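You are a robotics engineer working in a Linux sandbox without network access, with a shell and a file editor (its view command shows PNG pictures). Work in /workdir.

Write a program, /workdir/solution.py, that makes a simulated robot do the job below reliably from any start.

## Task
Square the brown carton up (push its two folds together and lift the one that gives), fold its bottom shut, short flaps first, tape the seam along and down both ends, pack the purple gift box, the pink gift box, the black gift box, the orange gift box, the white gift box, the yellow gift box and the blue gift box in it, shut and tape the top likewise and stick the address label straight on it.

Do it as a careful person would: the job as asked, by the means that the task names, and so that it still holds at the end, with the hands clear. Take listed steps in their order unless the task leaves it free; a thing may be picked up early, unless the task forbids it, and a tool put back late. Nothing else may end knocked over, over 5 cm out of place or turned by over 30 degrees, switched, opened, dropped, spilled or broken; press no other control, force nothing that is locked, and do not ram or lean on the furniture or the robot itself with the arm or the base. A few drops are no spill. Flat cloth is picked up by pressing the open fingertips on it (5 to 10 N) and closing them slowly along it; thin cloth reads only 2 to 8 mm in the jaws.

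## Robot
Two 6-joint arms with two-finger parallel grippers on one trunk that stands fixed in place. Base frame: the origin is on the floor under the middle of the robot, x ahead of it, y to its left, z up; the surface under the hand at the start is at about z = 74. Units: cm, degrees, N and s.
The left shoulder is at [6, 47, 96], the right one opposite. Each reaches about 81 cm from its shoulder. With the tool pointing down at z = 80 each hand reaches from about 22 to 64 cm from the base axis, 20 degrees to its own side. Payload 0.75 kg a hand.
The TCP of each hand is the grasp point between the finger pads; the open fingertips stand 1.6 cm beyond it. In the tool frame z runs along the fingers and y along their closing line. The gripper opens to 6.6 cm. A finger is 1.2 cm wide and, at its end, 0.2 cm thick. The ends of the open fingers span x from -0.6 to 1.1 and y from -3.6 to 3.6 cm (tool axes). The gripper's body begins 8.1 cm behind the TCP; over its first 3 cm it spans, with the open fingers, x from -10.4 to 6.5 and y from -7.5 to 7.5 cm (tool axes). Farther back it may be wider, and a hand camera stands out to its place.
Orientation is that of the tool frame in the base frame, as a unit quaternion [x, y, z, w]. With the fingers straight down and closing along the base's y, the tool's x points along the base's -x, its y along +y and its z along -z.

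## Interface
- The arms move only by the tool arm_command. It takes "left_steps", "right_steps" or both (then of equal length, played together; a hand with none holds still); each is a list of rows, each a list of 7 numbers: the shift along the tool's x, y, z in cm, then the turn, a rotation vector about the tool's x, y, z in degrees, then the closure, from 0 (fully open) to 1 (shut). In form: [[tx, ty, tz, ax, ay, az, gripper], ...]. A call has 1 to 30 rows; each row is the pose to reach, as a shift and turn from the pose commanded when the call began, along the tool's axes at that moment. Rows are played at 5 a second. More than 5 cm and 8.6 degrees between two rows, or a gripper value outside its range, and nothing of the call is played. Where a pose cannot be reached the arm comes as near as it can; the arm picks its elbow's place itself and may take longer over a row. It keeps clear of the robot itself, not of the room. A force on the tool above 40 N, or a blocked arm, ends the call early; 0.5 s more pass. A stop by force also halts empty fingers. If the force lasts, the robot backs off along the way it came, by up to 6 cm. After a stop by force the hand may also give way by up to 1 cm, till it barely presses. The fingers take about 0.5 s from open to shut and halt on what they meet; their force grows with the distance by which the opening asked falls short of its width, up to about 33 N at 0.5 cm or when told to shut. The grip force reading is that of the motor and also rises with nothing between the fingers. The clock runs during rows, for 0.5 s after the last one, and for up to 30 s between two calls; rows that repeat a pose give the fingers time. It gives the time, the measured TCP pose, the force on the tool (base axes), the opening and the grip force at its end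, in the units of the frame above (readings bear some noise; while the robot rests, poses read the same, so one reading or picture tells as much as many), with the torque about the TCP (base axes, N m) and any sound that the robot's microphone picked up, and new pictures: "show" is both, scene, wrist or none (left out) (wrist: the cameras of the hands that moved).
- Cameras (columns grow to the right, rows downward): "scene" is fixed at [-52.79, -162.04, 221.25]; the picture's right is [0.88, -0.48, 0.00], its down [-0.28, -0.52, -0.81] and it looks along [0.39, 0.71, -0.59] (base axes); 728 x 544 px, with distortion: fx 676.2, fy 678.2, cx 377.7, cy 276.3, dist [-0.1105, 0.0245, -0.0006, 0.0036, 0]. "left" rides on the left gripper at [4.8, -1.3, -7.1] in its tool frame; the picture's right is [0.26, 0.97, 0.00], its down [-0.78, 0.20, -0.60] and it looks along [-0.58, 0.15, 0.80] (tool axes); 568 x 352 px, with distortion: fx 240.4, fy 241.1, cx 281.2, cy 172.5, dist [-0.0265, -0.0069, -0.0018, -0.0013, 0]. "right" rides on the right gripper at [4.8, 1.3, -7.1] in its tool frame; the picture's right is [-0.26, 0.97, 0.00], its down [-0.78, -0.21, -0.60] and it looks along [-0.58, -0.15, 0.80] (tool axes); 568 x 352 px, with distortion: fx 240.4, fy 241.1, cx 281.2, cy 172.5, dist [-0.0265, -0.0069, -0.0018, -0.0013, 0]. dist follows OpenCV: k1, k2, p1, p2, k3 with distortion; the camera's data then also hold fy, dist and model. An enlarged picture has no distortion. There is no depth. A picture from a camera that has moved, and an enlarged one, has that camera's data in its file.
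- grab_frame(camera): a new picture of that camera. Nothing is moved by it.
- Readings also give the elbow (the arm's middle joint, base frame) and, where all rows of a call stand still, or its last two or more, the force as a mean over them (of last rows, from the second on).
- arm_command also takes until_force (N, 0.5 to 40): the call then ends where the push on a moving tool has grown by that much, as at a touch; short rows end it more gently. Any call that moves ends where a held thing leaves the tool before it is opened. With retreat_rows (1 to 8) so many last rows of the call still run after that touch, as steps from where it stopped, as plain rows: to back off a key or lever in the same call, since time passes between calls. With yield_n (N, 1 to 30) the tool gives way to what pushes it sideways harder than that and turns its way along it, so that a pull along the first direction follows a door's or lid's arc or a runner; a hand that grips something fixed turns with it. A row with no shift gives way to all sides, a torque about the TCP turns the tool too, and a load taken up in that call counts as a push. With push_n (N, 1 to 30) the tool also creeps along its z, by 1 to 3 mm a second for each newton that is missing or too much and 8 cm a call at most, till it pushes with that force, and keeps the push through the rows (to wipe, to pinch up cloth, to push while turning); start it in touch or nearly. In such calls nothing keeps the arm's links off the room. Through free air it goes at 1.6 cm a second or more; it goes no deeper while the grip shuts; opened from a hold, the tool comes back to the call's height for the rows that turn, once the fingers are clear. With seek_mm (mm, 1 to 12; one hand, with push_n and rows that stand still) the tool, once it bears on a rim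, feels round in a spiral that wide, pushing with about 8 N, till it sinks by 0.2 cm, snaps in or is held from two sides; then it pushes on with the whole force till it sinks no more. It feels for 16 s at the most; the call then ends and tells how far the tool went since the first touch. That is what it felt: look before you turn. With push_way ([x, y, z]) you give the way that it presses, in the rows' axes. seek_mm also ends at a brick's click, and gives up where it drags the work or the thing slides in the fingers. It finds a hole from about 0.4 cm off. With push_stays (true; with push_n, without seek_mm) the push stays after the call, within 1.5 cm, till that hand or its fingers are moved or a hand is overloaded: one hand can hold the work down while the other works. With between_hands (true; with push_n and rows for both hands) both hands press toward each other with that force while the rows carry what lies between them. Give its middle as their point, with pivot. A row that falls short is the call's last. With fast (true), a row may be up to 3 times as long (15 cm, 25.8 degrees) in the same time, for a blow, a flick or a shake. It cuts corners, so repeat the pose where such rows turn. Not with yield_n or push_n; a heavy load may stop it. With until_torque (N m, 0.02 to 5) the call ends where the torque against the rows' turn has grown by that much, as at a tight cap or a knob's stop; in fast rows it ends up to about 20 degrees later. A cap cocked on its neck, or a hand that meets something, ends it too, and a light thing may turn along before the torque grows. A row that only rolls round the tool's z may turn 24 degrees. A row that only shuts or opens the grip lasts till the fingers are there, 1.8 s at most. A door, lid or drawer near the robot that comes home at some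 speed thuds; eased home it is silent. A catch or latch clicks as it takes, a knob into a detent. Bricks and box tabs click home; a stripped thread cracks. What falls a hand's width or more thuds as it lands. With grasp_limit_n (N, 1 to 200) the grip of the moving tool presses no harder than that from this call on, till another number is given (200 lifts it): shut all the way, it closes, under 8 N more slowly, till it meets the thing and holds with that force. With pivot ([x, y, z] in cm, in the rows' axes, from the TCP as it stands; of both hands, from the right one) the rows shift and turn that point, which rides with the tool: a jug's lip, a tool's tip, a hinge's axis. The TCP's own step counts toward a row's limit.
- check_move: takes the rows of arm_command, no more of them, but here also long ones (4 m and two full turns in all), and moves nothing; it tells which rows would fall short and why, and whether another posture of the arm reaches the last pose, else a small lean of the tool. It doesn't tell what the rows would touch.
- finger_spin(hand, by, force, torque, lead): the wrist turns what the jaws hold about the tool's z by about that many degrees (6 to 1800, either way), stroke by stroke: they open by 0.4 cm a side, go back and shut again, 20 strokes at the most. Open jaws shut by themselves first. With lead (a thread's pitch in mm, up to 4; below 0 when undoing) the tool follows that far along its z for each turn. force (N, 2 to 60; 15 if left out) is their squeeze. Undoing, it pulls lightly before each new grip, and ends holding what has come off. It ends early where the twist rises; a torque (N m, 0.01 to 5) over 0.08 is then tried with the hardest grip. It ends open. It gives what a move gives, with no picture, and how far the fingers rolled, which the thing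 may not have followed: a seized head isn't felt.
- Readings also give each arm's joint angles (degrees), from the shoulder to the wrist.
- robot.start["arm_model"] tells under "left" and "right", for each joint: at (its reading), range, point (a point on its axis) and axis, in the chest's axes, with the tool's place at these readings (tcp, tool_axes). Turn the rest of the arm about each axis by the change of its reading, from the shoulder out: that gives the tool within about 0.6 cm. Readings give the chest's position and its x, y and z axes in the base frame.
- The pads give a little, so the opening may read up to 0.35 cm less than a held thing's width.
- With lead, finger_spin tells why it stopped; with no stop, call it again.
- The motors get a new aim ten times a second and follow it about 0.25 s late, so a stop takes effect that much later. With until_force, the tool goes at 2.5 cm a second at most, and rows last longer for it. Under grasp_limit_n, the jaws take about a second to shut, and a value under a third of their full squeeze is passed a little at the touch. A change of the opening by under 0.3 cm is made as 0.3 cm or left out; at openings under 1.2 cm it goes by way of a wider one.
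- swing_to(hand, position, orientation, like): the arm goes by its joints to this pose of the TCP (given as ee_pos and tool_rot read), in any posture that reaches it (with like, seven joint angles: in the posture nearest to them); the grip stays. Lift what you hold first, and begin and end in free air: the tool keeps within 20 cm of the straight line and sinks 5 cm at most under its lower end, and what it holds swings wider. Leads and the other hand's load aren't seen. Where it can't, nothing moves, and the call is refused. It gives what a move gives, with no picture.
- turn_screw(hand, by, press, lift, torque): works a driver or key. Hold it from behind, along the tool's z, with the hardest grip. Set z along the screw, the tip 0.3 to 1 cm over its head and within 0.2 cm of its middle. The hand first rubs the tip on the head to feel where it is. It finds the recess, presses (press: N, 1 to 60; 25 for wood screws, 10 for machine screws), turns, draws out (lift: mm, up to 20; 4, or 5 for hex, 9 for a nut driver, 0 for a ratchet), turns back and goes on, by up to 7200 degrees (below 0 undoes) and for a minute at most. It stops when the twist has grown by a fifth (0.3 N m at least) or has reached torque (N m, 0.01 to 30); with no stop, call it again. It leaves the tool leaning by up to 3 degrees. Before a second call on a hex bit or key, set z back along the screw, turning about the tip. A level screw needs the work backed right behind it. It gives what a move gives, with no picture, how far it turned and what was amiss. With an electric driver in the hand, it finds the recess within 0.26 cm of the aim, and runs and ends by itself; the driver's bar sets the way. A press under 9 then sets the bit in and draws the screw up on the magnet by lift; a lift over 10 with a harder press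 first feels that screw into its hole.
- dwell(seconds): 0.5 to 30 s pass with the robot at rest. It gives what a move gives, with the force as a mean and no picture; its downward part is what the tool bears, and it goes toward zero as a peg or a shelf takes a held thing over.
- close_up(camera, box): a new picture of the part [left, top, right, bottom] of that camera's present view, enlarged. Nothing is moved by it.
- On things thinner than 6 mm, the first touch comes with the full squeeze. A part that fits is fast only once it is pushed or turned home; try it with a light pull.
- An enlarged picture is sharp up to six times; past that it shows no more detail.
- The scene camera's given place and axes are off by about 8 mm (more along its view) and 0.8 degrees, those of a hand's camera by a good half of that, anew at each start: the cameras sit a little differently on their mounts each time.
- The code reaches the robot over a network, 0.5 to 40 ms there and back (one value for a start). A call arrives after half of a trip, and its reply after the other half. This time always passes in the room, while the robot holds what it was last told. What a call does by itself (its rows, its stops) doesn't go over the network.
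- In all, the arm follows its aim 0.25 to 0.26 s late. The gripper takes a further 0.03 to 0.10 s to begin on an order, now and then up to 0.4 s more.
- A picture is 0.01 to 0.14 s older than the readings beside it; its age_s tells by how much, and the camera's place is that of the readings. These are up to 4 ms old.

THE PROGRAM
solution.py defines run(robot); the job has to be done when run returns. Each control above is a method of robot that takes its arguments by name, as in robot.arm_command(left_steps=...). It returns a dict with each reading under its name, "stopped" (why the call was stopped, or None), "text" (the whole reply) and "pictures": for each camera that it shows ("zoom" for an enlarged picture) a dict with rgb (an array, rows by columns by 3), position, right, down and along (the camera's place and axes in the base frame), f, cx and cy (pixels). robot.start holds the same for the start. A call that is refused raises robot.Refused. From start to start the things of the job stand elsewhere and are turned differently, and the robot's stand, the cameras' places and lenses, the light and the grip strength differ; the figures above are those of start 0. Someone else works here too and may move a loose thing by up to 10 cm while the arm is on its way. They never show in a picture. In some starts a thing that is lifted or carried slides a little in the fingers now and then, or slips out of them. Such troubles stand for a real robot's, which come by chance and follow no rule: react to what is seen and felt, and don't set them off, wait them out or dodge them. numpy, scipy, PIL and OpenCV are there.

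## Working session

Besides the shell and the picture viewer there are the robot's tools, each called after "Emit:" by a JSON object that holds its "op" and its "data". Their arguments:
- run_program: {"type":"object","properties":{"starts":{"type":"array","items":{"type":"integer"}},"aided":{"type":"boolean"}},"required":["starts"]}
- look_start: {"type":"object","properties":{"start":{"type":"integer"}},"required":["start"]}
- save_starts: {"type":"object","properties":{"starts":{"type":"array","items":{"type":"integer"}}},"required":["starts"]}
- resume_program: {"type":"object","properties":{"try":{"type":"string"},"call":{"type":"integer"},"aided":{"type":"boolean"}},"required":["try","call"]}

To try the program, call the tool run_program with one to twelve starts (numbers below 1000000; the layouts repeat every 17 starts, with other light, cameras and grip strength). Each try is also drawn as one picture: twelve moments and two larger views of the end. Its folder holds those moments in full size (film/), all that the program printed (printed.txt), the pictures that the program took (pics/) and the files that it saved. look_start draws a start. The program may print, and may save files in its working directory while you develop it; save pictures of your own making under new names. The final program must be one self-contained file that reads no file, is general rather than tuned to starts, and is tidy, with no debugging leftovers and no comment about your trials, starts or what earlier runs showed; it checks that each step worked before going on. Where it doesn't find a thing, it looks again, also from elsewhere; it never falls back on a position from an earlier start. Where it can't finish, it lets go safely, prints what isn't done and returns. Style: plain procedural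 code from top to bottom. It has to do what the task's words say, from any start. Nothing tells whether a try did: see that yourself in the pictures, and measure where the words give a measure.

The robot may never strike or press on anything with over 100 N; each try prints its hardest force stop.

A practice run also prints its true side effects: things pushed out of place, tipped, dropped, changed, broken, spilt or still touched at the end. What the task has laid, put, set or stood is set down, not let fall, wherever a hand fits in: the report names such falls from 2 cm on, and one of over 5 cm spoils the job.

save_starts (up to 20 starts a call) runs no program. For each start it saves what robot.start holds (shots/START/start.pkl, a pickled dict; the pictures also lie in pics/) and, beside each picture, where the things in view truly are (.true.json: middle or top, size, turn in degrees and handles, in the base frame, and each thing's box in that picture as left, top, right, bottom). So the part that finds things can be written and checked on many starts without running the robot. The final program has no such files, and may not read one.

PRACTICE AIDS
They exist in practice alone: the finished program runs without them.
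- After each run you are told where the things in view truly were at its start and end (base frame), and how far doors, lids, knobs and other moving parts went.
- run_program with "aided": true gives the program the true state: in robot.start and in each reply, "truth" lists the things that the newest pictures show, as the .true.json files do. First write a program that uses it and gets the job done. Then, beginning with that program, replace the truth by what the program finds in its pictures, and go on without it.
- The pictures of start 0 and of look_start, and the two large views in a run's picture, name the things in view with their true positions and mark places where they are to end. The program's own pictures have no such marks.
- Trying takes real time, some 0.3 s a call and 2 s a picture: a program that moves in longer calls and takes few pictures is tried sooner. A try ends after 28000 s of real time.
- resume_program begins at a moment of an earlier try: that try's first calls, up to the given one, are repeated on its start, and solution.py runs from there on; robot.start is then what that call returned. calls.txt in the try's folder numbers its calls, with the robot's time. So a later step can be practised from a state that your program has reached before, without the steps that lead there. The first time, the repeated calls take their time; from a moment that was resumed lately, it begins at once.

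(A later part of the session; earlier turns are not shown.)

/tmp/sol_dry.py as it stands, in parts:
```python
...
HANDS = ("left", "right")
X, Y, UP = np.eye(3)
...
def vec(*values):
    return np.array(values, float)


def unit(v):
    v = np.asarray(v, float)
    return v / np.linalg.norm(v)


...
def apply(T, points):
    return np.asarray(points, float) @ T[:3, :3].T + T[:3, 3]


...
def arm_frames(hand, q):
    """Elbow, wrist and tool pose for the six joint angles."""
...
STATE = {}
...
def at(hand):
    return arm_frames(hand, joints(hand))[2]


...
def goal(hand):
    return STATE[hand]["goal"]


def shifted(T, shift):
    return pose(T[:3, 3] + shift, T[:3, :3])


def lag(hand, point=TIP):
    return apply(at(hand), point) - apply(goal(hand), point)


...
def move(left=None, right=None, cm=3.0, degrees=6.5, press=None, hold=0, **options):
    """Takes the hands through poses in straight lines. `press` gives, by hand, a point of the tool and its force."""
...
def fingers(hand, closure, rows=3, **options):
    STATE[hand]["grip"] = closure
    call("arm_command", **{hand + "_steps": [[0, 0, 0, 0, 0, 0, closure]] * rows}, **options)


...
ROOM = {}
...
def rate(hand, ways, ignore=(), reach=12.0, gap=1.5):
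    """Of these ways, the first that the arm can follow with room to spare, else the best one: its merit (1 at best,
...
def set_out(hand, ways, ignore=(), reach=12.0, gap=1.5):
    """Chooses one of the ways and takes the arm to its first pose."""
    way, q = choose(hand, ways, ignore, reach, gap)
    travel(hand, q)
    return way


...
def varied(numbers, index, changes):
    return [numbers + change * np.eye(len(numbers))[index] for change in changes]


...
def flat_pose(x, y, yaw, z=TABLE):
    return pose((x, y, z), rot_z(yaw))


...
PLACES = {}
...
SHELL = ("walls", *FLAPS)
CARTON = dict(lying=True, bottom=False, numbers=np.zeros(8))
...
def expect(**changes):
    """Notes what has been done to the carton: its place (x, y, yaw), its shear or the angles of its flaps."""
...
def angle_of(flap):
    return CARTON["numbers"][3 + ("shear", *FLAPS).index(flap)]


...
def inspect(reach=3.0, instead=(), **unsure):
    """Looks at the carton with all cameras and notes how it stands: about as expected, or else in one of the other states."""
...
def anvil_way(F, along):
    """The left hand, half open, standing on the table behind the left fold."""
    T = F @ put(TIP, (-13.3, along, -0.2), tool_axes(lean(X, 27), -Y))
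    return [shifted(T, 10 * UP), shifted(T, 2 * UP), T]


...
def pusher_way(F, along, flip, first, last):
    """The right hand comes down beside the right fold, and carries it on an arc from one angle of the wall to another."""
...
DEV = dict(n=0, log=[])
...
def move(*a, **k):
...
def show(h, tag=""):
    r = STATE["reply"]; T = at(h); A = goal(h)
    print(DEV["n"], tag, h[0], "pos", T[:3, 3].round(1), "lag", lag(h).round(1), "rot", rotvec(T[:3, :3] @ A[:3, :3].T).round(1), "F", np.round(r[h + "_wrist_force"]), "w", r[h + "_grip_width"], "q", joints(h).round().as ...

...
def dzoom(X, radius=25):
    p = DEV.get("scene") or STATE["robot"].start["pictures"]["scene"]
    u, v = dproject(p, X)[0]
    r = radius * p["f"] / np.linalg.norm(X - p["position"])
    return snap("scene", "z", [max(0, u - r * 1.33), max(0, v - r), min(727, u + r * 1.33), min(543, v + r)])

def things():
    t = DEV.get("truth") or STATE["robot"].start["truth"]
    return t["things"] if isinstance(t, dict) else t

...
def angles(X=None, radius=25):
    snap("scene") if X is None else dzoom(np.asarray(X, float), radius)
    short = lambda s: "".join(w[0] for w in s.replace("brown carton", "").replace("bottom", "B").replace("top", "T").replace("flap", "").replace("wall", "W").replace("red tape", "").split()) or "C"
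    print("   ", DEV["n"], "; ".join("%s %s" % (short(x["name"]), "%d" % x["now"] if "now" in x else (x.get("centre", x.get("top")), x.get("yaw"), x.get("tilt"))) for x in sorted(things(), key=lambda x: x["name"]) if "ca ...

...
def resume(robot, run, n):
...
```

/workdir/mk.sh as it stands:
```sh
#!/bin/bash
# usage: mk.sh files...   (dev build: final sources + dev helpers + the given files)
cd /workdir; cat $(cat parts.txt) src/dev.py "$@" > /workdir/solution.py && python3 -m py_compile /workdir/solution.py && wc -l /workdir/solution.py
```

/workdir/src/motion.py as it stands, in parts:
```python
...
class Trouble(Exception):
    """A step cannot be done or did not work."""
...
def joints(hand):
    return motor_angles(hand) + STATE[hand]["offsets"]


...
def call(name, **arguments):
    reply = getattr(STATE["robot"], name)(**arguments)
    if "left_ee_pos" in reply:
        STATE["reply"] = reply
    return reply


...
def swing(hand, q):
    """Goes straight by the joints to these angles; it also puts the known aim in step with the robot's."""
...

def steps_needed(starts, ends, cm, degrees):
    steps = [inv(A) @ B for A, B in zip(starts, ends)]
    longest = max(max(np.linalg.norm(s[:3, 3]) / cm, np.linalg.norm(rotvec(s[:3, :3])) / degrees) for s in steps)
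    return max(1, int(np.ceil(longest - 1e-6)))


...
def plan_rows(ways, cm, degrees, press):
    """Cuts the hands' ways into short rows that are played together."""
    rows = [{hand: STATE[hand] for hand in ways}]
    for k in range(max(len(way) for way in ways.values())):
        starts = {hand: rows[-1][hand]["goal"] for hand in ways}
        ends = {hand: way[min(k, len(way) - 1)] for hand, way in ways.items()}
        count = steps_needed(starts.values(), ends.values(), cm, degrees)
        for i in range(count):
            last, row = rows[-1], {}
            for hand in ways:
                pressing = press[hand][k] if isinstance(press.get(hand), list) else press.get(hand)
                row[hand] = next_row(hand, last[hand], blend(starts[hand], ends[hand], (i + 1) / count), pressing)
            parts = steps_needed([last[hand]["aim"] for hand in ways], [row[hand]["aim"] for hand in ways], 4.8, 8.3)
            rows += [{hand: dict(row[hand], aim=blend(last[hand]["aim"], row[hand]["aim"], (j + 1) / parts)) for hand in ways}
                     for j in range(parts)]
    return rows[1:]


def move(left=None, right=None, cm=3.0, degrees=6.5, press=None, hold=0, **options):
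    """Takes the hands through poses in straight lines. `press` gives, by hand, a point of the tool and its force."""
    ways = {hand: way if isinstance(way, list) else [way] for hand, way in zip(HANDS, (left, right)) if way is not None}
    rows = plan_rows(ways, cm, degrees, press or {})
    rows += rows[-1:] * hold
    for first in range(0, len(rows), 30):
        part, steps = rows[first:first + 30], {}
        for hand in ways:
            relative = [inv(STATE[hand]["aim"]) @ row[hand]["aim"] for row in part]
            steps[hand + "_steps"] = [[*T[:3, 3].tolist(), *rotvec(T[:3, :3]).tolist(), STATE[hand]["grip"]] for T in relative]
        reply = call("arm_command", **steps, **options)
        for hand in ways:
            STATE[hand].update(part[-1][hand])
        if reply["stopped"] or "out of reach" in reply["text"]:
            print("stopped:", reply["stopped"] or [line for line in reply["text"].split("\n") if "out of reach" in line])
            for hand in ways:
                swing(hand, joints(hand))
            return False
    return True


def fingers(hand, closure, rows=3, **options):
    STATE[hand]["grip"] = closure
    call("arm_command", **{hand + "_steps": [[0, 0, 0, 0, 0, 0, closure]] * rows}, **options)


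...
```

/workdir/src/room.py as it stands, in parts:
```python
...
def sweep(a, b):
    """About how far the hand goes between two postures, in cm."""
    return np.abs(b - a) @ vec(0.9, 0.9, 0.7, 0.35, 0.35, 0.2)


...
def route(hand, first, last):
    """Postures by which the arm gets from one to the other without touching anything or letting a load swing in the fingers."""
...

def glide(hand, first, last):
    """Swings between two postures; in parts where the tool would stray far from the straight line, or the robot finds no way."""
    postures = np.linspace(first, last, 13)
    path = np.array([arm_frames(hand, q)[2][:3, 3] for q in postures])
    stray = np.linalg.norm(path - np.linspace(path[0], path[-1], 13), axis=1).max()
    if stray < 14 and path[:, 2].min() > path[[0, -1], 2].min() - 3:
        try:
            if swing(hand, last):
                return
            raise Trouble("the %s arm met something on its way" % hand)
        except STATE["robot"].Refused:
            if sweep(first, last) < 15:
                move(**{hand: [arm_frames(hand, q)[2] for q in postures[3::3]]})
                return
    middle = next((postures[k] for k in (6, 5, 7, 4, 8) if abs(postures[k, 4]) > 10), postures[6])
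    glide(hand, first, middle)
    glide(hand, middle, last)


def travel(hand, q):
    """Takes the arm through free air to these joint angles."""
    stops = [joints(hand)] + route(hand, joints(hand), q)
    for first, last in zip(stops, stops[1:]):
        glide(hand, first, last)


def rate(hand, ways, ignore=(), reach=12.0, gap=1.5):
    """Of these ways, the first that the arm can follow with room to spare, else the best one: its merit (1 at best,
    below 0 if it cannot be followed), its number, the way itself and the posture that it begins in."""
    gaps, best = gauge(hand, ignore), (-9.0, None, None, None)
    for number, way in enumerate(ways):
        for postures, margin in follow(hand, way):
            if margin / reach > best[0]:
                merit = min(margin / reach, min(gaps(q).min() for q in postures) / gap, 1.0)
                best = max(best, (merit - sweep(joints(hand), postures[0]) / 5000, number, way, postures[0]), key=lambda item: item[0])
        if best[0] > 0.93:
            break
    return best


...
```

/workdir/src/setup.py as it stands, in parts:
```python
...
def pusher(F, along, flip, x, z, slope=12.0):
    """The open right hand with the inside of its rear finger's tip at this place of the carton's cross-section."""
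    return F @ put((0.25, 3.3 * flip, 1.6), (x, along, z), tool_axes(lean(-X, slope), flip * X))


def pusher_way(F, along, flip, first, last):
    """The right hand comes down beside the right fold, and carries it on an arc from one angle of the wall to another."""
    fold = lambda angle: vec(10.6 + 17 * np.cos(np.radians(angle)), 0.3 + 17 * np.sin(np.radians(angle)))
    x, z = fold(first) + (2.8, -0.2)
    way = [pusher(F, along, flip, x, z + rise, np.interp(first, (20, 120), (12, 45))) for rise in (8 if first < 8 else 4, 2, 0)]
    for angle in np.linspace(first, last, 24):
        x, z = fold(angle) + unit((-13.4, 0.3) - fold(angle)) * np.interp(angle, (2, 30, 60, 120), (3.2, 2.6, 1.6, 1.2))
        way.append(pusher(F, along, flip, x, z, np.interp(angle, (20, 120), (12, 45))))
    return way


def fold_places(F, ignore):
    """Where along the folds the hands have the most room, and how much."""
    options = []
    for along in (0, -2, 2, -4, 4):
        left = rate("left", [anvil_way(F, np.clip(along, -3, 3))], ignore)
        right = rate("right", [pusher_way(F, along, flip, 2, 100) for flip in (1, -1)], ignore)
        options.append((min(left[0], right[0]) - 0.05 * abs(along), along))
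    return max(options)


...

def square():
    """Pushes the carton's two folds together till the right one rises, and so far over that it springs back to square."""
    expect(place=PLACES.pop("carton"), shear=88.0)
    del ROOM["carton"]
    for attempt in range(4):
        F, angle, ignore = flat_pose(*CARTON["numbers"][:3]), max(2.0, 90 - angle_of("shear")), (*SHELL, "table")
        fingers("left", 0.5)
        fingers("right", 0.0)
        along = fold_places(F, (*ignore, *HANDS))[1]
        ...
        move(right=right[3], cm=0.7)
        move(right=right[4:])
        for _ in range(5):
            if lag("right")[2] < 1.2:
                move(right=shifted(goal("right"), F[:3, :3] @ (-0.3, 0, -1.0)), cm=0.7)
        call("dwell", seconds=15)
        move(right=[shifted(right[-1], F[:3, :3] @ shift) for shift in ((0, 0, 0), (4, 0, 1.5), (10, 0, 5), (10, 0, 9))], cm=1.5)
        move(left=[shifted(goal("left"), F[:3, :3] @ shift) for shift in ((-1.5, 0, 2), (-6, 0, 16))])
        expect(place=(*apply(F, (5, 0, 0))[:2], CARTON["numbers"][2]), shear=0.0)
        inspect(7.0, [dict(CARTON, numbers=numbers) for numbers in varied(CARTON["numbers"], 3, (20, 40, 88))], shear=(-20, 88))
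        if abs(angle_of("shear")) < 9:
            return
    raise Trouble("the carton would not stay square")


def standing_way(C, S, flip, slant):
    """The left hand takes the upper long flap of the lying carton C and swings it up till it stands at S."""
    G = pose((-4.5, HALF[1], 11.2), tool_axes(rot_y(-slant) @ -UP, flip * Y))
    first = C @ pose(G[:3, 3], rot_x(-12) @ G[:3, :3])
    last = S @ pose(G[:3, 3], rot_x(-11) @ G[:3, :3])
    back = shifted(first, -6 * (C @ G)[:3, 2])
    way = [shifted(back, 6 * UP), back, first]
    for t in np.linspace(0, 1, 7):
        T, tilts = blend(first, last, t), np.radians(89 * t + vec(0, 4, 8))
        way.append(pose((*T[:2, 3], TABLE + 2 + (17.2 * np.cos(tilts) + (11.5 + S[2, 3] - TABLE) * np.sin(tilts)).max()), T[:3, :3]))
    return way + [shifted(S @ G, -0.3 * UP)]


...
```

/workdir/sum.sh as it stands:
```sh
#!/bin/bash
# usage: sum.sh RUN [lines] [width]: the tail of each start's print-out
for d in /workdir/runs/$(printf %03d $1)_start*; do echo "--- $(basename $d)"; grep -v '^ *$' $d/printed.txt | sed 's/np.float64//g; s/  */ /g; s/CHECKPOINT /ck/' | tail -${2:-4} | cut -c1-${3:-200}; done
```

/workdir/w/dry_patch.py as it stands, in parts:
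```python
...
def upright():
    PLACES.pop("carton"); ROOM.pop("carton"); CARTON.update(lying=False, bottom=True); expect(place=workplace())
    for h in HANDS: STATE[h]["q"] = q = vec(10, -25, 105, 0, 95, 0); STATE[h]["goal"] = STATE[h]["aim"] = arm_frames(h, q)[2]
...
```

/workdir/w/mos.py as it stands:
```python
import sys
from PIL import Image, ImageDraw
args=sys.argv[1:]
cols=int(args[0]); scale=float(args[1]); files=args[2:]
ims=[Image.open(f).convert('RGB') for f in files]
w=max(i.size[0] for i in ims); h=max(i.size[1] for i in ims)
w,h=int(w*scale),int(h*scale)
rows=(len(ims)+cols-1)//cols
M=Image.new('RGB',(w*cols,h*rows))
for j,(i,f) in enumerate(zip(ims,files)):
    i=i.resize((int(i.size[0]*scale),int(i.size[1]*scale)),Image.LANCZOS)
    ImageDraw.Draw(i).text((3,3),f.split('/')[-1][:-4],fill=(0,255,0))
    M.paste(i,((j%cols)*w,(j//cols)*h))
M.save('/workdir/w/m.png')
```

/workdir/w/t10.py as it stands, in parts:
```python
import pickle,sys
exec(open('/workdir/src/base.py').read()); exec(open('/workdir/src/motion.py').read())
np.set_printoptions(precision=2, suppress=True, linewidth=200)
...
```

View /workdir/w/m.png

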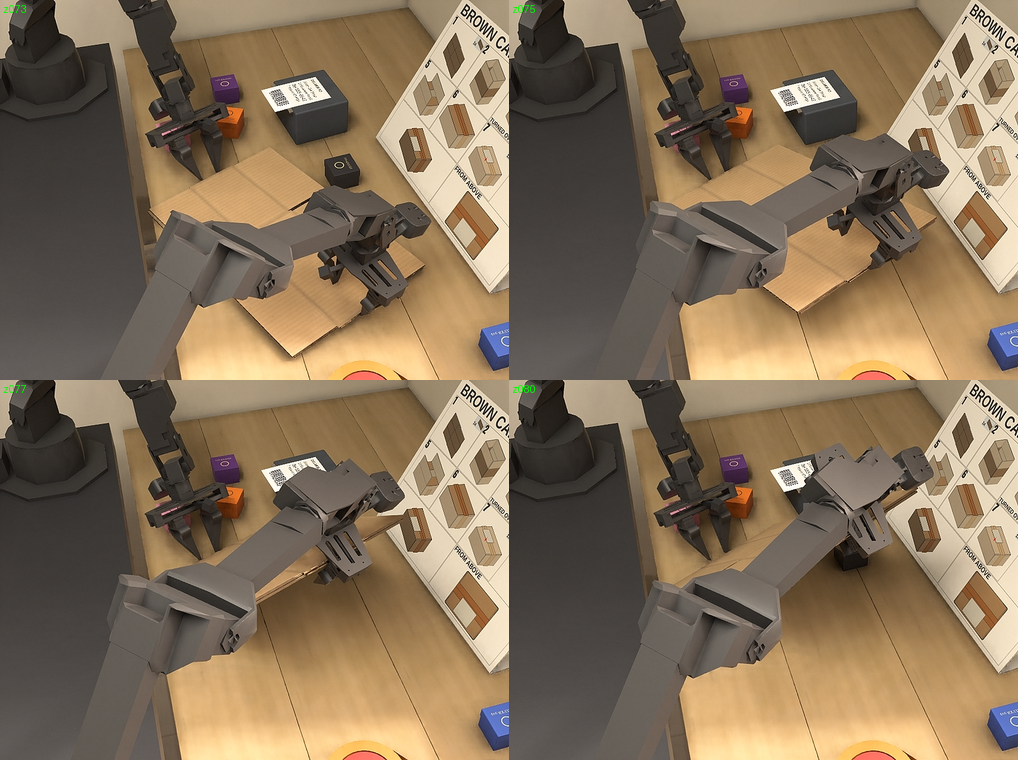

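```bash
cd /workdir; cat > w/e58.py <<'E'

def wall():
    angles_ = None
    p = dzoom(apply(DEV["F"], (3, 0, 6)), 30)
    return [x.get("now") for x in things() if x["name"].endswith("right wall")]

def trial(robot):
    resume(robot, 97, 57)
    expect(place=PLACES.pop("carton"), shear=88.0); del ROOM["carton"]
    F, ignore = flat_pose(*CARTON["numbers"][:3]), (*SHELL, "table"); DEV["F"] = F
    def tell():
        R = F[:3, :3].T; r = STATE["reply"]
        print(DEV["n"], "lagR", (R @ lag("right")).round(1), "FR", (R @ r["right_wrist_force"]).round(), "lagL", (R @ lag("left")).round(1), "FL", (R @ r["left_wrist_force"]).round(), "wall", wall())
    fingers("left", 0.5); fingers("right", 0.0); along = 0
    left = set_out("left", [anvil_way(F, np.clip(along, -3, 3))], (*ignore, "right"), gap=1.0)
    right = set_out("right", [pusher_way(F, along, flip, 2, 100) for flip in (1, -1)], (*ignore, "left"), gap=1.0)
    move(left[1], right[1]); move(left=left[2], cm=0.7); move(right=shifted(right[2], -1.2 * UP), cm=0.7); tell()
    error = lag("right")[2] - 0.5; right = [shifted(T, error * UP) for T in right]; print("error", error)
    move(right=right[2], cm=0.5); move(right=right[3], cm=0.7); tell()
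    move(right=right[4:7]); tell()
    for k in range(5):
        move(right=shifted(goal("right"), -0.6 * F[:3, 0]), cm=0.5); tell()
E
cat /tmp/dry_a.txt /tmp/dry_b.txt | cut -c1-250; ./mk.sh w/e58.py
```

```text
2269 /workdir/solution.py
```

Emit:
{"op": "resume_program", "data": {"try": "097_start11", "call": 57, "aided": true}}

```text
start 11: the program ran to its end; ended at 127 s after 24 calls; force stops 1, the hardest at 49 N; side effects: none; picture: runs/100_start11/film.png
truly, at the start (base frame, cm): purple gift box middle [38.9, 48.1, 75.9], turned -180.0 degrees; brown carton inside top [30.8, 10.0, 82.8], turned -68.0 degrees; pink gift box middle [26.5, 36.0, 75.9], turned -167.0 degrees; black gift box middle [54.3, 16.5, 75.9], turned 94.0 degrees; orange gift box middle [37.5, 36.9, 75.9], turned -27.0 degrees; white gift box middle [36.2, -45.2, 75.9], turned -84.0 degrees; yellow gift box middle [72.6, -36.1, 75.9], turned 73.0 degrees; blue gift box middle [65.0, -26.1, 75.9], turned -179.0 degrees; address label middle [50.6, 34.7, 81.5], turned -83.0 degrees; brown carton left top flap middle [42.1, 18.2, 74.9], turned to 0.0 degrees (shut 90.0, open 0.0); brown carton back bottom flap middle [32.5, -7.6, 75.2], turned to 0.0 degrees (shut 90.0, open 0.0); brown carton left wall middle [33.7, 14.9, 74.9], turned to 2.0 degrees (shut 90.0, open 0.0); label feeder middle [53.2, 35.0, 77.7], turned -83.0 degrees; brown carton right bottom flap middle [34.2, -10.8, 74.5], turned to -0.0 degrees (shut 90.0, open 0.0); brown carton front top flap middle [43.7, 15.1, 74.2], turned to 0.0 degrees (shut 90.0, open 0.0); brown carton back wall middle [41.2, -4.2, 75.2], turned to 178.0 degrees (shut 90.0, open 0.0)
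truly, at the end (base frame, cm): brown carton middle [36.4, 11.6, 74.2], turned -67.0 degrees; purple gift box middle [38.9, 48.1, 75.9], turned -180.0 degrees; brown carton inside top [32.3, 9.9, 82.8], turned -67.0 degrees; pink gift box middle [26.5, 36.0, 75.9], turned -167.0 degrees; black gift box middle [54.3, 16.5, 75.9], turned 94.0 degrees; orange gift box middle [37.5, 36.9, 75.9], turned -27.0 degrees; white gift box middle [36.2, -45.2, 75.9], turned -84.0 degrees; yellow gift box middle [72.6, -36.1, 75.9], turned 73.0 degrees; blue gift box middle [65.0, -26.1, 75.9], turned -179.0 degrees; address label middle [50.6, 34.7, 81.5], turned -83.0 degrees; brown carton back wall middle [43.0, -4.1, 75.2], turned to 178.0 degrees (shut 90.0, open 0.0); brown carton right wall middle [44.4, -7.3, 74.5], turned to 2.0 degrees (shut 90.0, open 0.0); brown carton left wall middle [35.1, 14.8, 74.9], turned to 2.0 degrees (shut 90.0, open 0.0); brown carton back top flap middle [51.7, -0.4, 75.2], turned to 0.0 degrees (shut 90.0, open 0.0); brown carton right top flap middle [52.7, -3.8, 74.5], turned to -0.0 degrees (shut 90.0, open 0.0); brown carton back bottom flap middle [34.4, -7.7, 75.2], turned to 0.0 degrees (shut 90.0, open 0.0)
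truly, parts that move: brown carton left top flap turns from 90 (shut) to 0 (open) degrees: 0 at the start, 0 to 0 on the way, 0 at the end; brown carton back bottom flap turns from 90 (shut) to 0 (open) degrees: 0 at the start, 0 to 0 on the way, 0 at the end; brown carton left wall turns from 90 (shut) to 0 (open) degrees: 2 at the start, 2 to 2 on the way, 2 at the end; brown carton right bottom flap turns from 90 (shut) to 0 (open) degrees: -0 at the start, -0 to -0 on the way, -0 at the end; brown carton front top flap turns from 90 (shut) to 0 (open) degrees: 0 at the start, 0 to 0 on the way, 0 at the end; brown carton back wall turns from 90 (shut) to 0 (open) degrees: 178 at the start, 178 to 178 on the way, 178 at the end; brown carton right wall turns from 90 (shut) to 0 (open) degrees: 2 at the start, 2 to 2 on the way, 2 at the end; brown carton left bottom flap turns from 90 (shut) to 0 (open) degrees: 0 at the start, 0 to 0 on the way, 0 at the end
```

```bash
cd /workdir; ./sum.sh 100 14; cat /tmp/dry_a.txt /tmp/dry_b.txt | cut -c1-250; ls runs/100_start11/*.png | head -20
```

```text
--- 100_start11
stopped: stopped in row 3 (left hand): the force on the tool passed its limit at 49 N (the readings are from after the stop); the commanded pose is now the measured one
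65 lagR [0. 0.1 0.6] FR [ 1. -4. 2.] lagL [0. 0. 0.] FL [ 0. -0. -0.] wall [2.0]
error 0.11720796877131079
68 lagR [-0.2 0.3 0.8] FR [ 2. -8. 2.] lagL [0. 0. 0.] FL [-0. -0. -1.] wall [2.0]
70 lagR [-0. 0.4 0.8] FR [-0. 1. -3.] lagL [0.1 0. 0.1] FL [-1. -1. -0.] wall [2.0]
72 lagR [-0. 0.2 0.9] FR [ 2. -5. 1.] lagL [0.1 0. 0.1] FL [ 1. -0. -0.] wall [2.0]
74 lagR [-0.1 0.3 0.8] FR [ 3. -8. 1.] lagL [0.1 0.1 0.1] FL [ 1. -1. -2.] wall [2.0]
76 lagR [-0.1 0.2 0.8] FR [ 3. -7. 0.] lagL [0.1 0.1 0.1] FL [-0. -0. -0.] wall [2.0]
78 lagR [-0.1 0.2 0.9] FR [ 4. -8. 2.] lagL [0.1 0.1 0.1] FL [ 1. 0. -1.] wall [2.0]
80 lagR [-0.2 0.2 0.8] FR [ 4. -8. 0.] lagL [0.1 0.1 0.1] FL [ 1. -1. 0.] wall [2.0]
runs/100_start11/film.png
runs/100_start11/z066.png
runs/100_start11/z069.png
runs/100_start11/z071.png
runs/100_start11/z073.png
runs/100_start11/z075.png
runs/100_start11/z077.png
runs/100_start11/z079.png
runs/100_start11/z081.png
```

```bash
cd /workdir; python3 w/mos.py 3 0.5 runs/100_start11/z066.png runs/100_start11/z071.png runs/100_start11/z081.png; tail -25 runs/100_start11/calls.txt | cut -c1-220; cat /tmp/dry_a.txt /tmp/dry_b.txt | cut -c1-250; ps aux | grep dry.py | head -3
```

```text
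57 104.8 s close_up
58 106.2 s arm_command
59 107.7 s arm_command
60 109.8 s swing_to
61 111.1 s swing_to
62 112.2 s arm_command
63 114.0 s arm_command
64 114.8 s swing_to
65 116.3 s arm_command
66 116.3 s close_up
67 117.6 s arm_command
68 120.2 s arm_command
69 120.2 s close_up
70 121.5 s arm_command
71 121.5 s close_up
72 122.7 s arm_command
73 122.7 s close_up
74 123.8 s arm_command
75 123.8 s close_up
76 124.9 s arm_command
77 125.0 s close_up
78 126.1 s arm_command
79 126.1 s close_up
80 127.2 s arm_command
81 127.2 s close_up
agent    16555  0.0  0.0   4320  2632 ?        S    21:36   0:00 grep dry.py
```

View /workdir/w/m.png

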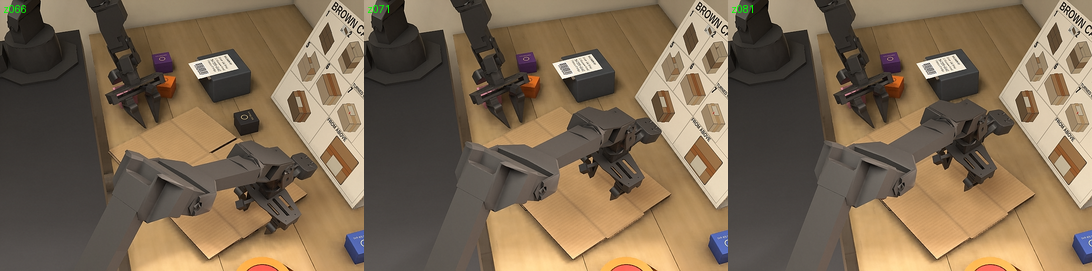

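```bash
cd /workdir; python3 - <<'E'
import re
p='src/motion.py'; s=open(p).read()
s=s.replace('''            for hand in ways:
                swing(hand, joints(hand))
            return False
    return True
''','''            steady(ways)
            return False
    return True
''')
s=s.replace('''def steps_needed(''','''def steady(stopped):
    """A stop changes the robot's aim for both hands: the stopped ones stay where they are, and the other takes up its goal again."""
    for hand in HANDS:
        swing(hand, joints(hand) if hand in stopped else STATE[hand]["q"])


def steps_needed(''')
open(p,'w').write(s)
p='w/e58.py'; s=open(p).read()
s=s.replace("move(left=left[2], cm=0.7);","move(left=shifted(left[2], 0.9 * UP)); move(left=left[2], cm=0.2); show('left');")
open(p,'w').write(s)
E
./mk.sh w/e58.py
```

```text
2274 /workdir/solution.py
```

Emit:
{"op": "resume_program", "data": {"try": "097_start11", "call": 57, "aided": true}}

```text
start 11: the program ran to its end; ended at 129 s after 26 calls; force stops 1, the hardest at 48 N; side effects: order carton is still touched; order carton right is still touched; order carton left is still touched; picture: runs/101_start11/film.png
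truly, at the start (base frame, cm): purple gift box middle [38.9, 48.1, 75.9], turned -180.0 degrees; brown carton inside top [30.8, 10.0, 82.8], turned -68.0 degrees; pink gift box middle [26.5, 36.0, 75.9], turned -167.0 degrees; black gift box middle [54.3, 16.5, 75.9], turned 94.0 degrees; orange gift box middle [37.5, 36.9, 75.9], turned -27.0 degrees; white gift box middle [36.2, -45.2, 75.9], turned -84.0 degrees; yellow gift box middle [72.6, -36.1, 75.9], turned 73.0 degrees; blue gift box middle [65.0, -26.1, 75.9], turned -179.0 degrees; address label middle [50.6, 34.7, 81.5], turned -83.0 degrees; brown carton left top flap middle [42.1, 18.2, 74.9], turned to 0.0 degrees (shut 90.0, open 0.0); brown carton back bottom flap middle [32.5, -7.6, 75.2], turned to 0.0 degrees (shut 90.0, open 0.0); brown carton left wall middle [33.7, 14.9, 74.9], turned to 2.0 degrees (shut 90.0, open 0.0); label feeder middle [53.2, 35.0, 77.7], turned -83.0 degrees; brown carton right bottom flap middle [34.2, -10.8, 74.5], turned to -0.0 degrees (shut 90.0, open 0.0); brown carton front top flap middle [43.7, 15.1, 74.2], turned to 0.0 degrees (shut 90.0, open 0.0); brown carton back wall middle [41.2, -4.2, 75.2], turned to 178.0 degrees (shut 90.0, open 0.0)
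truly, at the end (base frame, cm): brown carton middle [36.8, 13.1, 74.3], turned -65.0 degrees; purple gift box middle [38.9, 48.1, 75.9], turned -180.0 degrees; brown carton inside top [32.8, 11.2, 82.9], turned -65.0 degrees; pink gift box middle [26.5, 36.0, 75.9], turned -167.0 degrees; black gift box middle [54.3, 16.5, 75.9], turned 94.0 degrees; orange gift box middle [37.5, 36.9, 75.9], turned -27.0 degrees; white gift box middle [36.2, -45.2, 75.9], turned -84.0 degrees; yellow gift box middle [72.6, -36.1, 75.9], turned 73.0 degrees; blue gift box middle [65.0, -26.1, 75.9], turned -179.0 degrees; address label middle [50.6, 34.7, 81.5], turned -83.0 degrees; brown carton right wall middle [45.3, -5.4, 76.2], turned to 14.4 degrees (shut 90.0, open 0.0); brown carton back wall middle [43.7, -1.9, 78.8], turned to 165.6 degrees (shut 90.0, open 0.0); brown carton left wall middle [35.2, 16.6, 76.8], turned to 14.4 degrees (shut 90.0, open 0.0); brown carton right top flap middle [53.4, -1.6, 76.2], turned to -0.0 degrees (shut 90.0, open 0.0); brown carton right bottom flap middle [37.1, -9.1, 76.2], turned to -0.0 degrees (shut 90.0, open 0.0); brown carton back top flap middle [52.2, 2.0, 78.8], turned to 0.0 degrees (shut 90.0, open 0.0)
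truly, parts that move: brown carton left top flap turns from 90 (shut) to 0 (open) degrees: 0 at the start, 0 to 0 on the way, 0 at the end; brown carton back bottom flap turns from 90 (shut) to 0 (open) degrees: 0 at the start, 0 to 0 on the way, 0 at the end; brown carton left wall turns from 90 (shut) to 0 (open) degrees: 2 at the start, 2 to 14.6 on the way, 14.4 at the end; brown carton right bottom flap turns from 90 (shut) to 0 (open) degrees: -0 at the start, -0 to -0 on the way, -0 at the end; brown carton front top flap turns from 90 (shut) to 0 (open) degrees: 0 at the start, 0 to 0 on the way, 0 at the end; brown carton back wall turns from 90 (shut) to 0 (open) degrees: 178 at the start, 165.4 to 178 on the way, 165.6 at the end; brown carton right wall turns from 90 (shut) to 0 (open) degrees: 2 at the start, 2 to 14.6 on the way, 14.4 at the end; brown carton left bottom flap turns from 90 (shut) to 0 (open) degrees: 0 at the start, 0 to 0 on the way, 0 at the end
```

```bash
cd /workdir; ./sum.sh 101 14; cat /tmp/dry_a.txt /tmp/dry_b.txt | cut -c1-250
```

```text
--- 101_start11
stopped: stopped in row 5 (left hand): the force on the tool passed its limit at 48 N (the readings are from after the stop); the commanded pose is now the measured one
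66 l pos [31. 24.5 75.6] lag [-0.1 0. 0. ] rot [0. 0.3 0.1] F [ 0. 0. -0.] w 3.3 q [ 33 21 141 105 16 42]
67 lagR [0. 0.1 0.5] FR [ 2. -4. 12.] lagL [-0. -0.1 0. ] FL [-0. 1. 0.] wall [2.0]
error 0.03257581024395506
70 lagR [ 3.5 0.9 -0.4] FR [19. -8. 2.] lagL [-0.2 0.2 -0. ] FL [-9. -2. 8.] wall [2.0]
72 lagR [ 3.2 0.9 -0.3] FR [15. -0. -2.] lagL [-0.2 0.3 0. ] FL [-8. -0. 6.] wall [14.1]
74 lagR [ 3.8 1.2 -0.1] FR [21. -8. 4.] lagL [-0.2 0.2 -0. ] FL [-9. -1. 7.] wall [14.6]
76 lagR [ 4.4 1.3 -0.3] FR [ 22. -10. 4.] lagL [-0.3 0.3 -0. ] FL [-9. 1. 8.] wall [14.2]
78 lagR [ 5. 1.5 -0.2] FR [23. -9. 4.] lagL [-0.3 0.3 -0. ] FL [-10. -1. 9.] wall [14.4]
80 lagR [ 5.6 1.8 -0.3] FR [ 25. -10. 4.] lagL [-0.3 0.2 -0.1] FL [-10. -1. 8.] wall [14.4]
82 lagR [ 6.1 2. -0.2] FR [27. -9. 5.] lagL [-0.3 0.2 0. ] FL [-9. -1. 8.] wall [14.4]
```

```bash
cd /workdir; cat > w/e59.py <<'E'

def trial(robot):
    resume(robot, 97, 57)
    expect(place=PLACES.pop("carton"), shear=88.0); del ROOM["carton"]
    F, ignore = flat_pose(*CARTON["numbers"][:3]), (*SHELL, "table"); DEV["F"] = F
    fingers("left", 0.5); fingers("right", 0.0); along = 0
    left = set_out("left", [anvil_way(F, np.clip(along, -3, 3))], (*ignore, "right"), gap=1.0)
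    move(left=left[1])
    for z in np.arange(0.9, -0.25, -0.15):
        ok = move(left=shifted(left[2], z * UP), cm=0.2, hold=2); r = STATE["reply"]
        print(round(z, 2), at("left")[:3, 3].round(2), lag("left").round(2), r["left_wrist_force"], r["left_ft_torque"], joints("left").round(1), r["left_grip_width"])
        if not ok: break
E
./mk.sh w/e59.py
```

```text
2264 /workdir/solution.py
```

Emit:
{"op": "resume_program", "data": {"try": "097_start11", "call": 57, "aided": true}}

```text
start 11: the program ran to its end; ended at 121 s after 13 calls; force stops 1, the hardest at 44 N; side effects: none; picture: runs/102_start11/film.png
truly, at the start (base frame, cm): purple gift box middle [38.9, 48.1, 75.9], turned -180.0 degrees; brown carton inside top [30.8, 10.0, 82.8], turned -68.0 degrees; pink gift box middle [26.5, 36.0, 75.9], turned -167.0 degrees; black gift box middle [54.3, 16.5, 75.9], turned 94.0 degrees; orange gift box middle [37.5, 36.9, 75.9], turned -27.0 degrees; white gift box middle [36.2, -45.2, 75.9], turned -84.0 degrees; yellow gift box middle [72.6, -36.1, 75.9], turned 73.0 degrees; blue gift box middle [65.0, -26.1, 75.9], turned -179.0 degrees; address label middle [50.6, 34.7, 81.5], turned -83.0 degrees; brown carton left top flap middle [42.1, 18.2, 74.9], turned to 0.0 degrees (shut 90.0, open 0.0); brown carton back bottom flap middle [32.5, -7.6, 75.2], turned to 0.0 degrees (shut 90.0, open 0.0); brown carton left wall middle [33.7, 14.9, 74.9], turned to 2.0 degrees (shut 90.0, open 0.0); label feeder middle [53.2, 35.0, 77.7], turned -83.0 degrees; brown carton right bottom flap middle [34.2, -10.8, 74.5], turned to -0.0 degrees (shut 90.0, open 0.0); brown carton front top flap middle [43.7, 15.1, 74.2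], turned to 0.0 degrees (shut 90.0, open 0.0); brown carton back wall middle [41.2, -4.2, 75.2], turned to 178.0 degrees (shut 90.0, open 0.0)
truly, at the end (base frame, cm): brown carton middle [36.4, 11.6, 74.2], turned -67.0 degrees; purple gift box middle [38.9, 48.1, 75.9], turned -180.0 degrees; brown carton inside top [32.3, 9.9, 82.8], turned -67.0 degrees; pink gift box middle [26.5, 36.0, 75.9], turned -167.0 degrees; black gift box middle [54.3, 16.5, 75.9], turned 94.0 degrees; orange gift box middle [37.5, 36.9, 75.9], turned -27.0 degrees; white gift box middle [36.2, -45.2, 75.9], turned -84.0 degrees; yellow gift box middle [72.6, -36.1, 75.9], turned 73.0 degrees; blue gift box middle [65.0, -26.1, 75.9], turned -179.0 degrees; address label middle [50.6, 34.7, 81.5], turned -83.0 degrees; brown carton left wall middle [35.1, 14.8, 74.9], turned to 2.0 degrees (shut 90.0, open 0.0); brown carton left bottom flap middle [26.8, 11.3, 74.9], turned to 0.0 degrees (shut 90.0, open 0.0); brown carton left top flap middle [43.4, 18.3, 74.9], turned to 0.0 degrees (shut 90.0, open 0.0); brown carton front bottom flap middle [27.8, 7.9, 74.2], turned to 0.0 degrees (shut 90.0, open 0.0); brown carton front top flap middle [45.1, 15.2, 74.2], turned to 0.0 degrees (shut 90.0, open 0.0); brown carton right bottom flap middle [36.1, -10.8, 74.5], turned to -0.0 degrees (shut 90.0, open 0.0)
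truly, parts that move: brown carton left top flap turns from 90 (shut) to 0 (open) degrees: 0 at the start, 0 to 0 on the way, 0 at the end; brown carton back bottom flap turns from 90 (shut) to 0 (open) degrees: 0 at the start, 0 to 0 on the way, 0 at the end; brown carton left wall turns from 90 (shut) to 0 (open) degrees: 2 at the start, 2 to 2 on the way, 2 at the end; brown carton right bottom flap turns from 90 (shut) to 0 (open) degrees: -0 at the start, -0 to -0 on the way, -0 at the end; brown carton front top flap turns from 90 (shut) to 0 (open) degrees: 0 at the start, 0 to 0 on the way, 0 at the end; brown carton back wall turns from 90 (shut) to 0 (open) degrees: 178 at the start, 178 to 178 on the way, 178 at the end; brown carton right wall turns from 90 (shut) to 0 (open) degrees: 2 at the start, 2 to 2 on the way, 2 at the end; brown carton left bottom flap turns from 90 (shut) to 0 (open) degrees: 0 at the start, 0 to 0 on the way, 0 at the end
```

```bash
cd /workdir; ./sum.sh 102 14; cat /tmp/dry_a.txt /tmp/dry_b.txt | cut -c1-250
```

```text
--- 102_start11
0.9 [30.96 24.55 75.89] [-0.21 0.17 -0.13] [-2.4, 0.7, 2.4] [0.19, -0.02, 0.04] [ 33.4 20.2 140.6 102. 15. 45.9] 3.3
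0.75 [30.96 24.54 75.76] [-0.21 0.17 -0.11] [-2.6, 1.0, 3.5] [0.23, -0.06, 0.08] [ 33.4 20.5 140.6 103.2 15.1 44.8] 3.3
0.6 [31. 24.52 75.6 ] [-0.17 0.15 -0.12] [-3.2, 1.5, 3.2] [0.18, -0.01, 0.03] [ 33.4 20.9 140.4 103.5 15.1 44.4] 3.3
0.45 [31.06 24.46 75.59] [-0.12 0.08 0.02] [-6.9, 6.7, 10.4] [0.23, 0.15, -0.15] [ 33.4 21. 140.3 103.9 15.2 43.6] 3.33
0.3 [31.13 24.45 75.57] [-0.04 0.06 0.15] [-10.4, 11.0, 18.8] [0.22, 0.4, -0.26] [ 33.4 21.1 140.3 105.1 15.2 42.2] 3.37
0.15 [31.26 24.42 75.56] [0.09 0.02 0.31] [-13.9, 14.1, 23.3] [0.22, 0.52, -0.24] [ 33.1 21.3 140.4 107.6 15.8 39.1] 3.4
stopped: stopped in row 3 (left hand): the force on the tool passed its limit at 44 N (the readings are from after the stop); the commanded pose is now the measured one
-0.0 [31.2 24.35 75.6 ] [-0.04 -0.02 0. ] [-2.2, 0.8, 1.5] [0.07, 0.05, 0.01] [ 33. 21.3 140.4 107.1 16.2 39.1] 3.32
```

```bash
cd /workdir; cat > /tmp/a.py <<'E'
import pickle,sys,glob,numpy as np
sys.path.insert(0,'/workdir'); import solution as S
np.set_printoptions(precision=1,suppress=True,linewidth=200)
for d in sorted(glob.glob('runs/097_start*'))+glob.glob('runs/09[0-6]_start*'):
    try: L=pickle.load(open(d+'/log.pkl','rb'))
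    except Exception: continue
    for h,q,aim,act,sl,F,T,n,load in L:
        if h=='right' and np.hypot(*F[:2])>13 and n<140:
            lag=S.apply(S.arm_frames(h,act)[2],S.TIP)-S.apply(S.arm_frames(h,q)[2],S.TIP)
            if lag[2]<0.5 and np.hypot(*lag[:2])>1.5: print(d[5:],n,lag,np.round(F),q.round()); break
E
python3 /tmp/a.py; cat /tmp/dry_a.txt /tmp/dry_b.txt | cut -c1-250
```

```text
097_start10 120 [ 1.  -3.  -0.5] [ -9. -30.  10.] [  39.   35.   99.   15.   40. -153.]
097_start11 67 [ 2.2 -2.8 -0.3] [ -2. -22.   5.] [40. 51. 68. 13. 58. 12.]
097_start14 85 [ 1.  -3.1 -0.5] [-10. -30.  10.] [  38.   35.   98.   15.   40. -153.]
097_start5 55 [ 0.4 -2.7 -0.5] [-10. -33.  13.] [ 38.  28. 112.  17.  34.  25.]
097_start8 83 [ 1.4 -3.4 -0.5] [ -8. -31.  10.] [  40.   36.   96.   14.   41. -152.]
093_start3 74 [ 1.2 -3.2 -0.4] [-12. -32.  13.] [  38.   38.   91.   14.   44. -151.]
091_start6 75 [ 0.7 -2.6 -0.6] [ -8. -26.   7.] [ 34.  33. 103.  16.  39.  23.]
091_start3 74 [ 1.3 -3.2 -0.5] [-12. -33.  14.] [  38.   38.   91.   14.   44. -151.]
091_start5 55 [ 0.4 -2.7 -0.5] [ -7. -29.   9.] [ 38.  28. 112.  17.  34.  25.]
091_start1 71 [ 0.5 -2.9 -0.5] [-10. -34.  12.] [ 33.  28. 113.  18.  35.  17.]
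092_start5 55 [ 0.4 -2.6 -0.5] [-10. -32.  12.] [ 38.  28. 112.  17.  34.  25.]
091_start0 85 [ 1.8 -3.3 -0.2] [ -2. -24.   5.] [33. 41. 86. 15. 50.  9.]
094_start5 55 [ 0.4 -2.5 -0.4] [ -9. -30.  11.] [ 38.  28. 112.  17.  34.  25.]
```

```bash
cd /workdir; python3 - <<'E'
p='src/motion.py'; s=open(p).read()
s=s.replace('''def fingers(hand,''','''def land(hand, T):
    """Lowers the hand slowly to this pose, or till it touches."""
    move(**{hand: T}, cm=0.25, until_force=15)


def fingers(hand,''')
open(p,'w').write(s)
p='src/setup.py'; s=open(p).read()
a=s.index('def pusher_way'); b=s.index('def fold_places')
s=s[:a]+'''def pusher_way(F, along, flip, first=2.0, push=3.2):
    """The right hand comes down beside the right fold, and carries it on an arc from this angle of the wall to past upright."""
    fold = lambda angle: vec(10.6 + 17 * np.cos(np.radians(angle)), 0.3 + 17 * np.sin(np.radians(angle)))
    x, z = fold(first) + (2.8, -0.2)
    way = [pusher(F, along, flip, x, z + rise, np.interp(first, (20, 120), (12, 45))) for rise in (8 if first < 8 else 4, 2, 0)]
    for angle in np.linspace(first, 100, 24):
        x, z = fold(angle) + unit((-13.4, 0.3) - fold(angle)) * np.interp(angle, (2, 30, 60, 120), (push, 0.8 * push, 1.6, 1.2))
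        way.append(pusher(F, along, flip, x, z, np.interp(angle, (20, 120), (12, 45))))
    return way


'''+s[b:]
s=s.replace("[pusher_way(F, along, flip, 2, 100) for flip in (1, -1)], ignore)","[pusher_way(F, along, flip) for flip in (1, -1)], ignore)")
a=s.index('def square():'); b=s.index('def standing_way(')
s=s[:a]+'''def break_folds(F, along, flip, height, firm):
    """Pushes the flat carton's folds together with this force and lifts the right one a little.
    Gives the rest of the hand's way; None if no fold gave."""
    beside = pusher_way(F, along, flip)[2]
    land("right", shifted(beside, -1.3 * UP))
    rise = np.clip(at("right")[2, 3] - beside[2, 3] + height, -0.7, 0.7)
    move(right=shifted(beside, rise * UP), cm=0.5)
    for push in np.arange(2.0, 5.0, 0.4):
        way = [shifted(T, rise * UP) for T in pusher_way(F, along, flip, push=push)]
        if not move(right=way[3], cm=0.7) or np.hypot(*STATE["reply"]["right_wrist_force"][:2]) > firm:
            break
    pressed = lag("right") @ F[:3, 0]
    if move(right=way[4:12]) and lag("right") @ F[:3, 0] < pressed + 0.3:
        return way[12:]
    move(right=way[10:1:-1])
    move(right=way[0])
    return None


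def press_over(F, way):
    """Carries the right fold on till the walls lean as far as they go, and keeps them so till the creases have yielded."""
    move(right=way)
    for _ in range(5):
        if lag("right")[2] < 1.2:
            move(right=shifted(goal("right"), F[:3, :3] @ (-0.3, 0, -1.0)), cm=0.7)
    call("dwell", seconds=15)
    move(right=[shifted(way[-1], F[:3, :3] @ shift) for shift in ((0, 0, 0), (4, 0, 1.5), (10, 0, 5), (10, 0, 9))], cm=1.5)


def square():
    """Pushes the carton's two folds together till the right one rises, and so far over that it springs back to square."""
    expect(place=PLACES.pop("carton"), shear=88.0)
    del ROOM["carton"]
    for attempt in range(5):
        F, angle, ignore = flat_pose(*CARTON["numbers"][:3]), max(2.0, 90 - angle_of("shear")), (*SHELL, "table")
        fingers("left", 0.5)
        fingers("right", 0.0)
        along = fold_places(F, (*ignore, *HANDS))[1]
        left = set_out("left", [anvil_way(F, np.clip(along, -3, 3))], (*ignore, "right"), gap=1.0)
        flip = max((1, -1), key=lambda flip: rate("right", [pusher_way(F, along, flip, angle)], (*ignore, "left"), gap=1.0)[0])
        way = set_out("right", [pusher_way(F, along, flip, angle)], (*ignore, "left"), gap=1.0)
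        move(left[1], way[1])
        land("left", left[2])
        if angle < 8:
            way = break_folds(F, along, flip, 0.7 - 0.12 * attempt, 26 + 1.5 * attempt)
        else:
            move(right=way[2:4], cm=0.7)
            way = way[4:]
        if way:
            press_over(F, way)
        move(left=[shifted(goal("left"), F[:3, :3] @ shift) for shift in ((-1.5, 0, 2), (-6, 0, 16))])
        expect(place=(*apply(F, (0, 0, 0))[:2], CARTON["numbers"][2]), shear=0.0)
        inspect(7.0, [dict(CARTON, numbers=numbers) for numbers in varied(CARTON["numbers"], 3, (20, 40, 88))], shear=(-20, 88))
        if abs(angle_of("shear")) < 9:
            return
    raise Trouble("the carton would not stay square")


'''+s[b:]
s=s.replace("apply(F, (0, 0, 0))[:2]","apply(F, (5, 0, 0))[:2]")
open(p,'w').write(s)
E
grep -n "apply(F, (5" src/setup.py; cat /tmp/dry_a.txt /tmp/dry_b.txt | cut -c1-250
```

```text
159:        expect(place=(*apply(F, (5, 0, 0))[:2], CARTON["numbers"][2]), shear=0.0)
```

```bash
cd /workdir; python3 - <<'E'
p='src/room.py'; s=open(p).read()
a=s.index('def glide('); b=s.index('def rate(')
s=s[:a]+'''def glide(hand, first, last):
    """Swings between two postures; in parts where the tool would stray far from the straight line, or the robot finds no way."""
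    postures = np.linspace(first, last, 13)
    path = np.array([arm_frames(hand, q)[2][:3, 3] for q in postures])
    stray = np.linalg.norm(path - np.linspace(path[0], path[-1], 13), axis=1).max()
    if stray < 14 and path[:, 2].min() > path[[0, -1], 2].min() - 3:
        try:
            return swing(hand, last) or halt([hand])
        except STATE["robot"].Refused:
            if sweep(first, last) < 15:
                return move(**{hand: [arm_frames(hand, q)[2] for q in postures[3::3]]})
    middle = next((postures[k] for k in (6, 5, 7, 4, 8) if abs(postures[k, 4]) > 10), postures[6])
    return glide(hand, first, middle) and glide(hand, middle, last)


def travel(hand, q):
    """Takes the arm through free air to these joint angles. It goes on if it stopped only because it lost what it held."""
    for attempt in range(3):
        stops = [joints(hand)] + route(hand, joints(hand), q)
        if all(glide(hand, first, last) for first, last in zip(stops, stops[1:])):
            return
        if "force" in STATE["stop"] or "blocked" in STATE["stop"]:
            break
    raise Trouble("the %s arm met something on its way" % hand)


'''+s[b:]
open(p,'w').write(s)
p='src/motion.py'; s=open(p).read()
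a=s.index('def steady('); b=s.index('def steps_needed(')
s=s[:a]+'''def halt(stopped):
    """A stop changes the robot's aim for both hands: the stopped ones stay where they are, and the other takes up its goal again."""
    STATE["stop"] = STATE["reply"]["stopped"] or "out of reach"
    print("stopped:", STATE["stop"])
    for hand in HANDS:
        swing(hand, joints(hand) if hand in stopped else STATE[hand]["q"])
    return False


'''+s[b:]
a=s.index('            print("stopped:", reply'); b=s.index('    return True\n\n\ndef land')
s=s[:a]+'            return halt(ways)\n'+s[b:]
open(p,'w').write(s)
E
grep -n "halt" src/*.py; sleep 240; cat /tmp/dry_a.txt /tmp/dry_b.txt | cut -c1-250
```

```text
src/motion.py:121:def halt(stopped):
src/motion.py:176:            return halt(ways)
src/room.py:144:            return swing(hand, last) or halt([hand])
```

```bash
cd /workdir; sleep 120; cat /tmp/dry_a.txt /tmp/dry_b.txt | cut -c1-250; ps aux | grep dry.py | head -3 | cut -c1-100
```

```text
start 0 [slide [ 34.   3. -77.]->[ 36.   3. -77.]] (pink->[46. 48.]) [label (40, 0, 1)] ok 372 calls 97s
start 1 [slide [ 41.  -0. -88.]->[ 46.  -0. -82.]] (black->[28. 24.]) [label (22, 0, 1)] ok 362 calls 107s
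start 2 (yellow->[ 44. -50.]) (black->[52. 50.]) (purple->[40. 48.]) [label (40, -35, 1)] ok 390 calls 90s
start 3 (black->[52. 46.])    [take_gift right merit -0.10 #15 q [14 54 44 -1 71 97]]
[label (22, 0, 1)] ok 364 calls 80s
start 4 (orange->[36. 32.]) (black->[42. 42.]) [label (22, 0, 1)] ok 371 calls 60s
start 5 (black->[52. 42.]) [label (22, 0, 1)] ok 362 calls 114s
start 6 [slide [ 44.   2. -90.]->[ 46.   4. -82.]] (black->[52. 42.]) [label (22, 0, 1)] ok 369 calls 112s
start 7 (black->[50. 42.]) [label (22, 0, -1)] ok 358 calls 94s
start 8 [slide [ 38.   3. -80.]->[ 44.   7. -90.]] (black->[52. 40.]) [label (22, 0, 1)] ok 370 calls 102s
start 9 [slide [ 31.   3. -70.]->[ 34.   3. -82.]] (purple->[46. 42.]) (black->[34. 50.]) [label (30, -20, -1)] ok 382 calls 81s
start 10 [slide [ 37.   2. -73.]->[ 44.   8. -90.]] (purple->[44. 40.]) (orange->[52. 50.]) (black->[32. 48.]) [label (22, 0, 1)] ok 397 calls 110s
start 11 [slide [ 35.  11. -69.]->[ 37.  11. -69.]] (black->[52. 50.]) [label (22, 0, 1)] ok 371 calls 102s
start 12 (purple->[36. 52.]) [label (40, 35, 1)] ok 361 calls 91s
start 13 (yellow->[ 48. -42.]) (black->[36. 52.]) [label (22, 0, 1)] ok 374 calls 98s
start 14 [slide [ 46.   3. -89.]->[ 46.   6. -90.]] (pink->[30. 28.]) [label (22, 0, 1)] ok 372 calls 72s
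start 15 [slide [ 41.  12. -63.]->[ 44.   8. -90.]] (orange->[36. 52.]) (black->[52. 52.]) (blue->[ 52. -52.]) [label (40, 0, 1)] ok 395 calls 92s
start 16 (pink->[54. 44.]) [label (22, 0, 1)] ok 366 calls 97s
agent    16901  0.0  0.0   4320  2640 ?        S    21:49   0:00 grep dry.py
```

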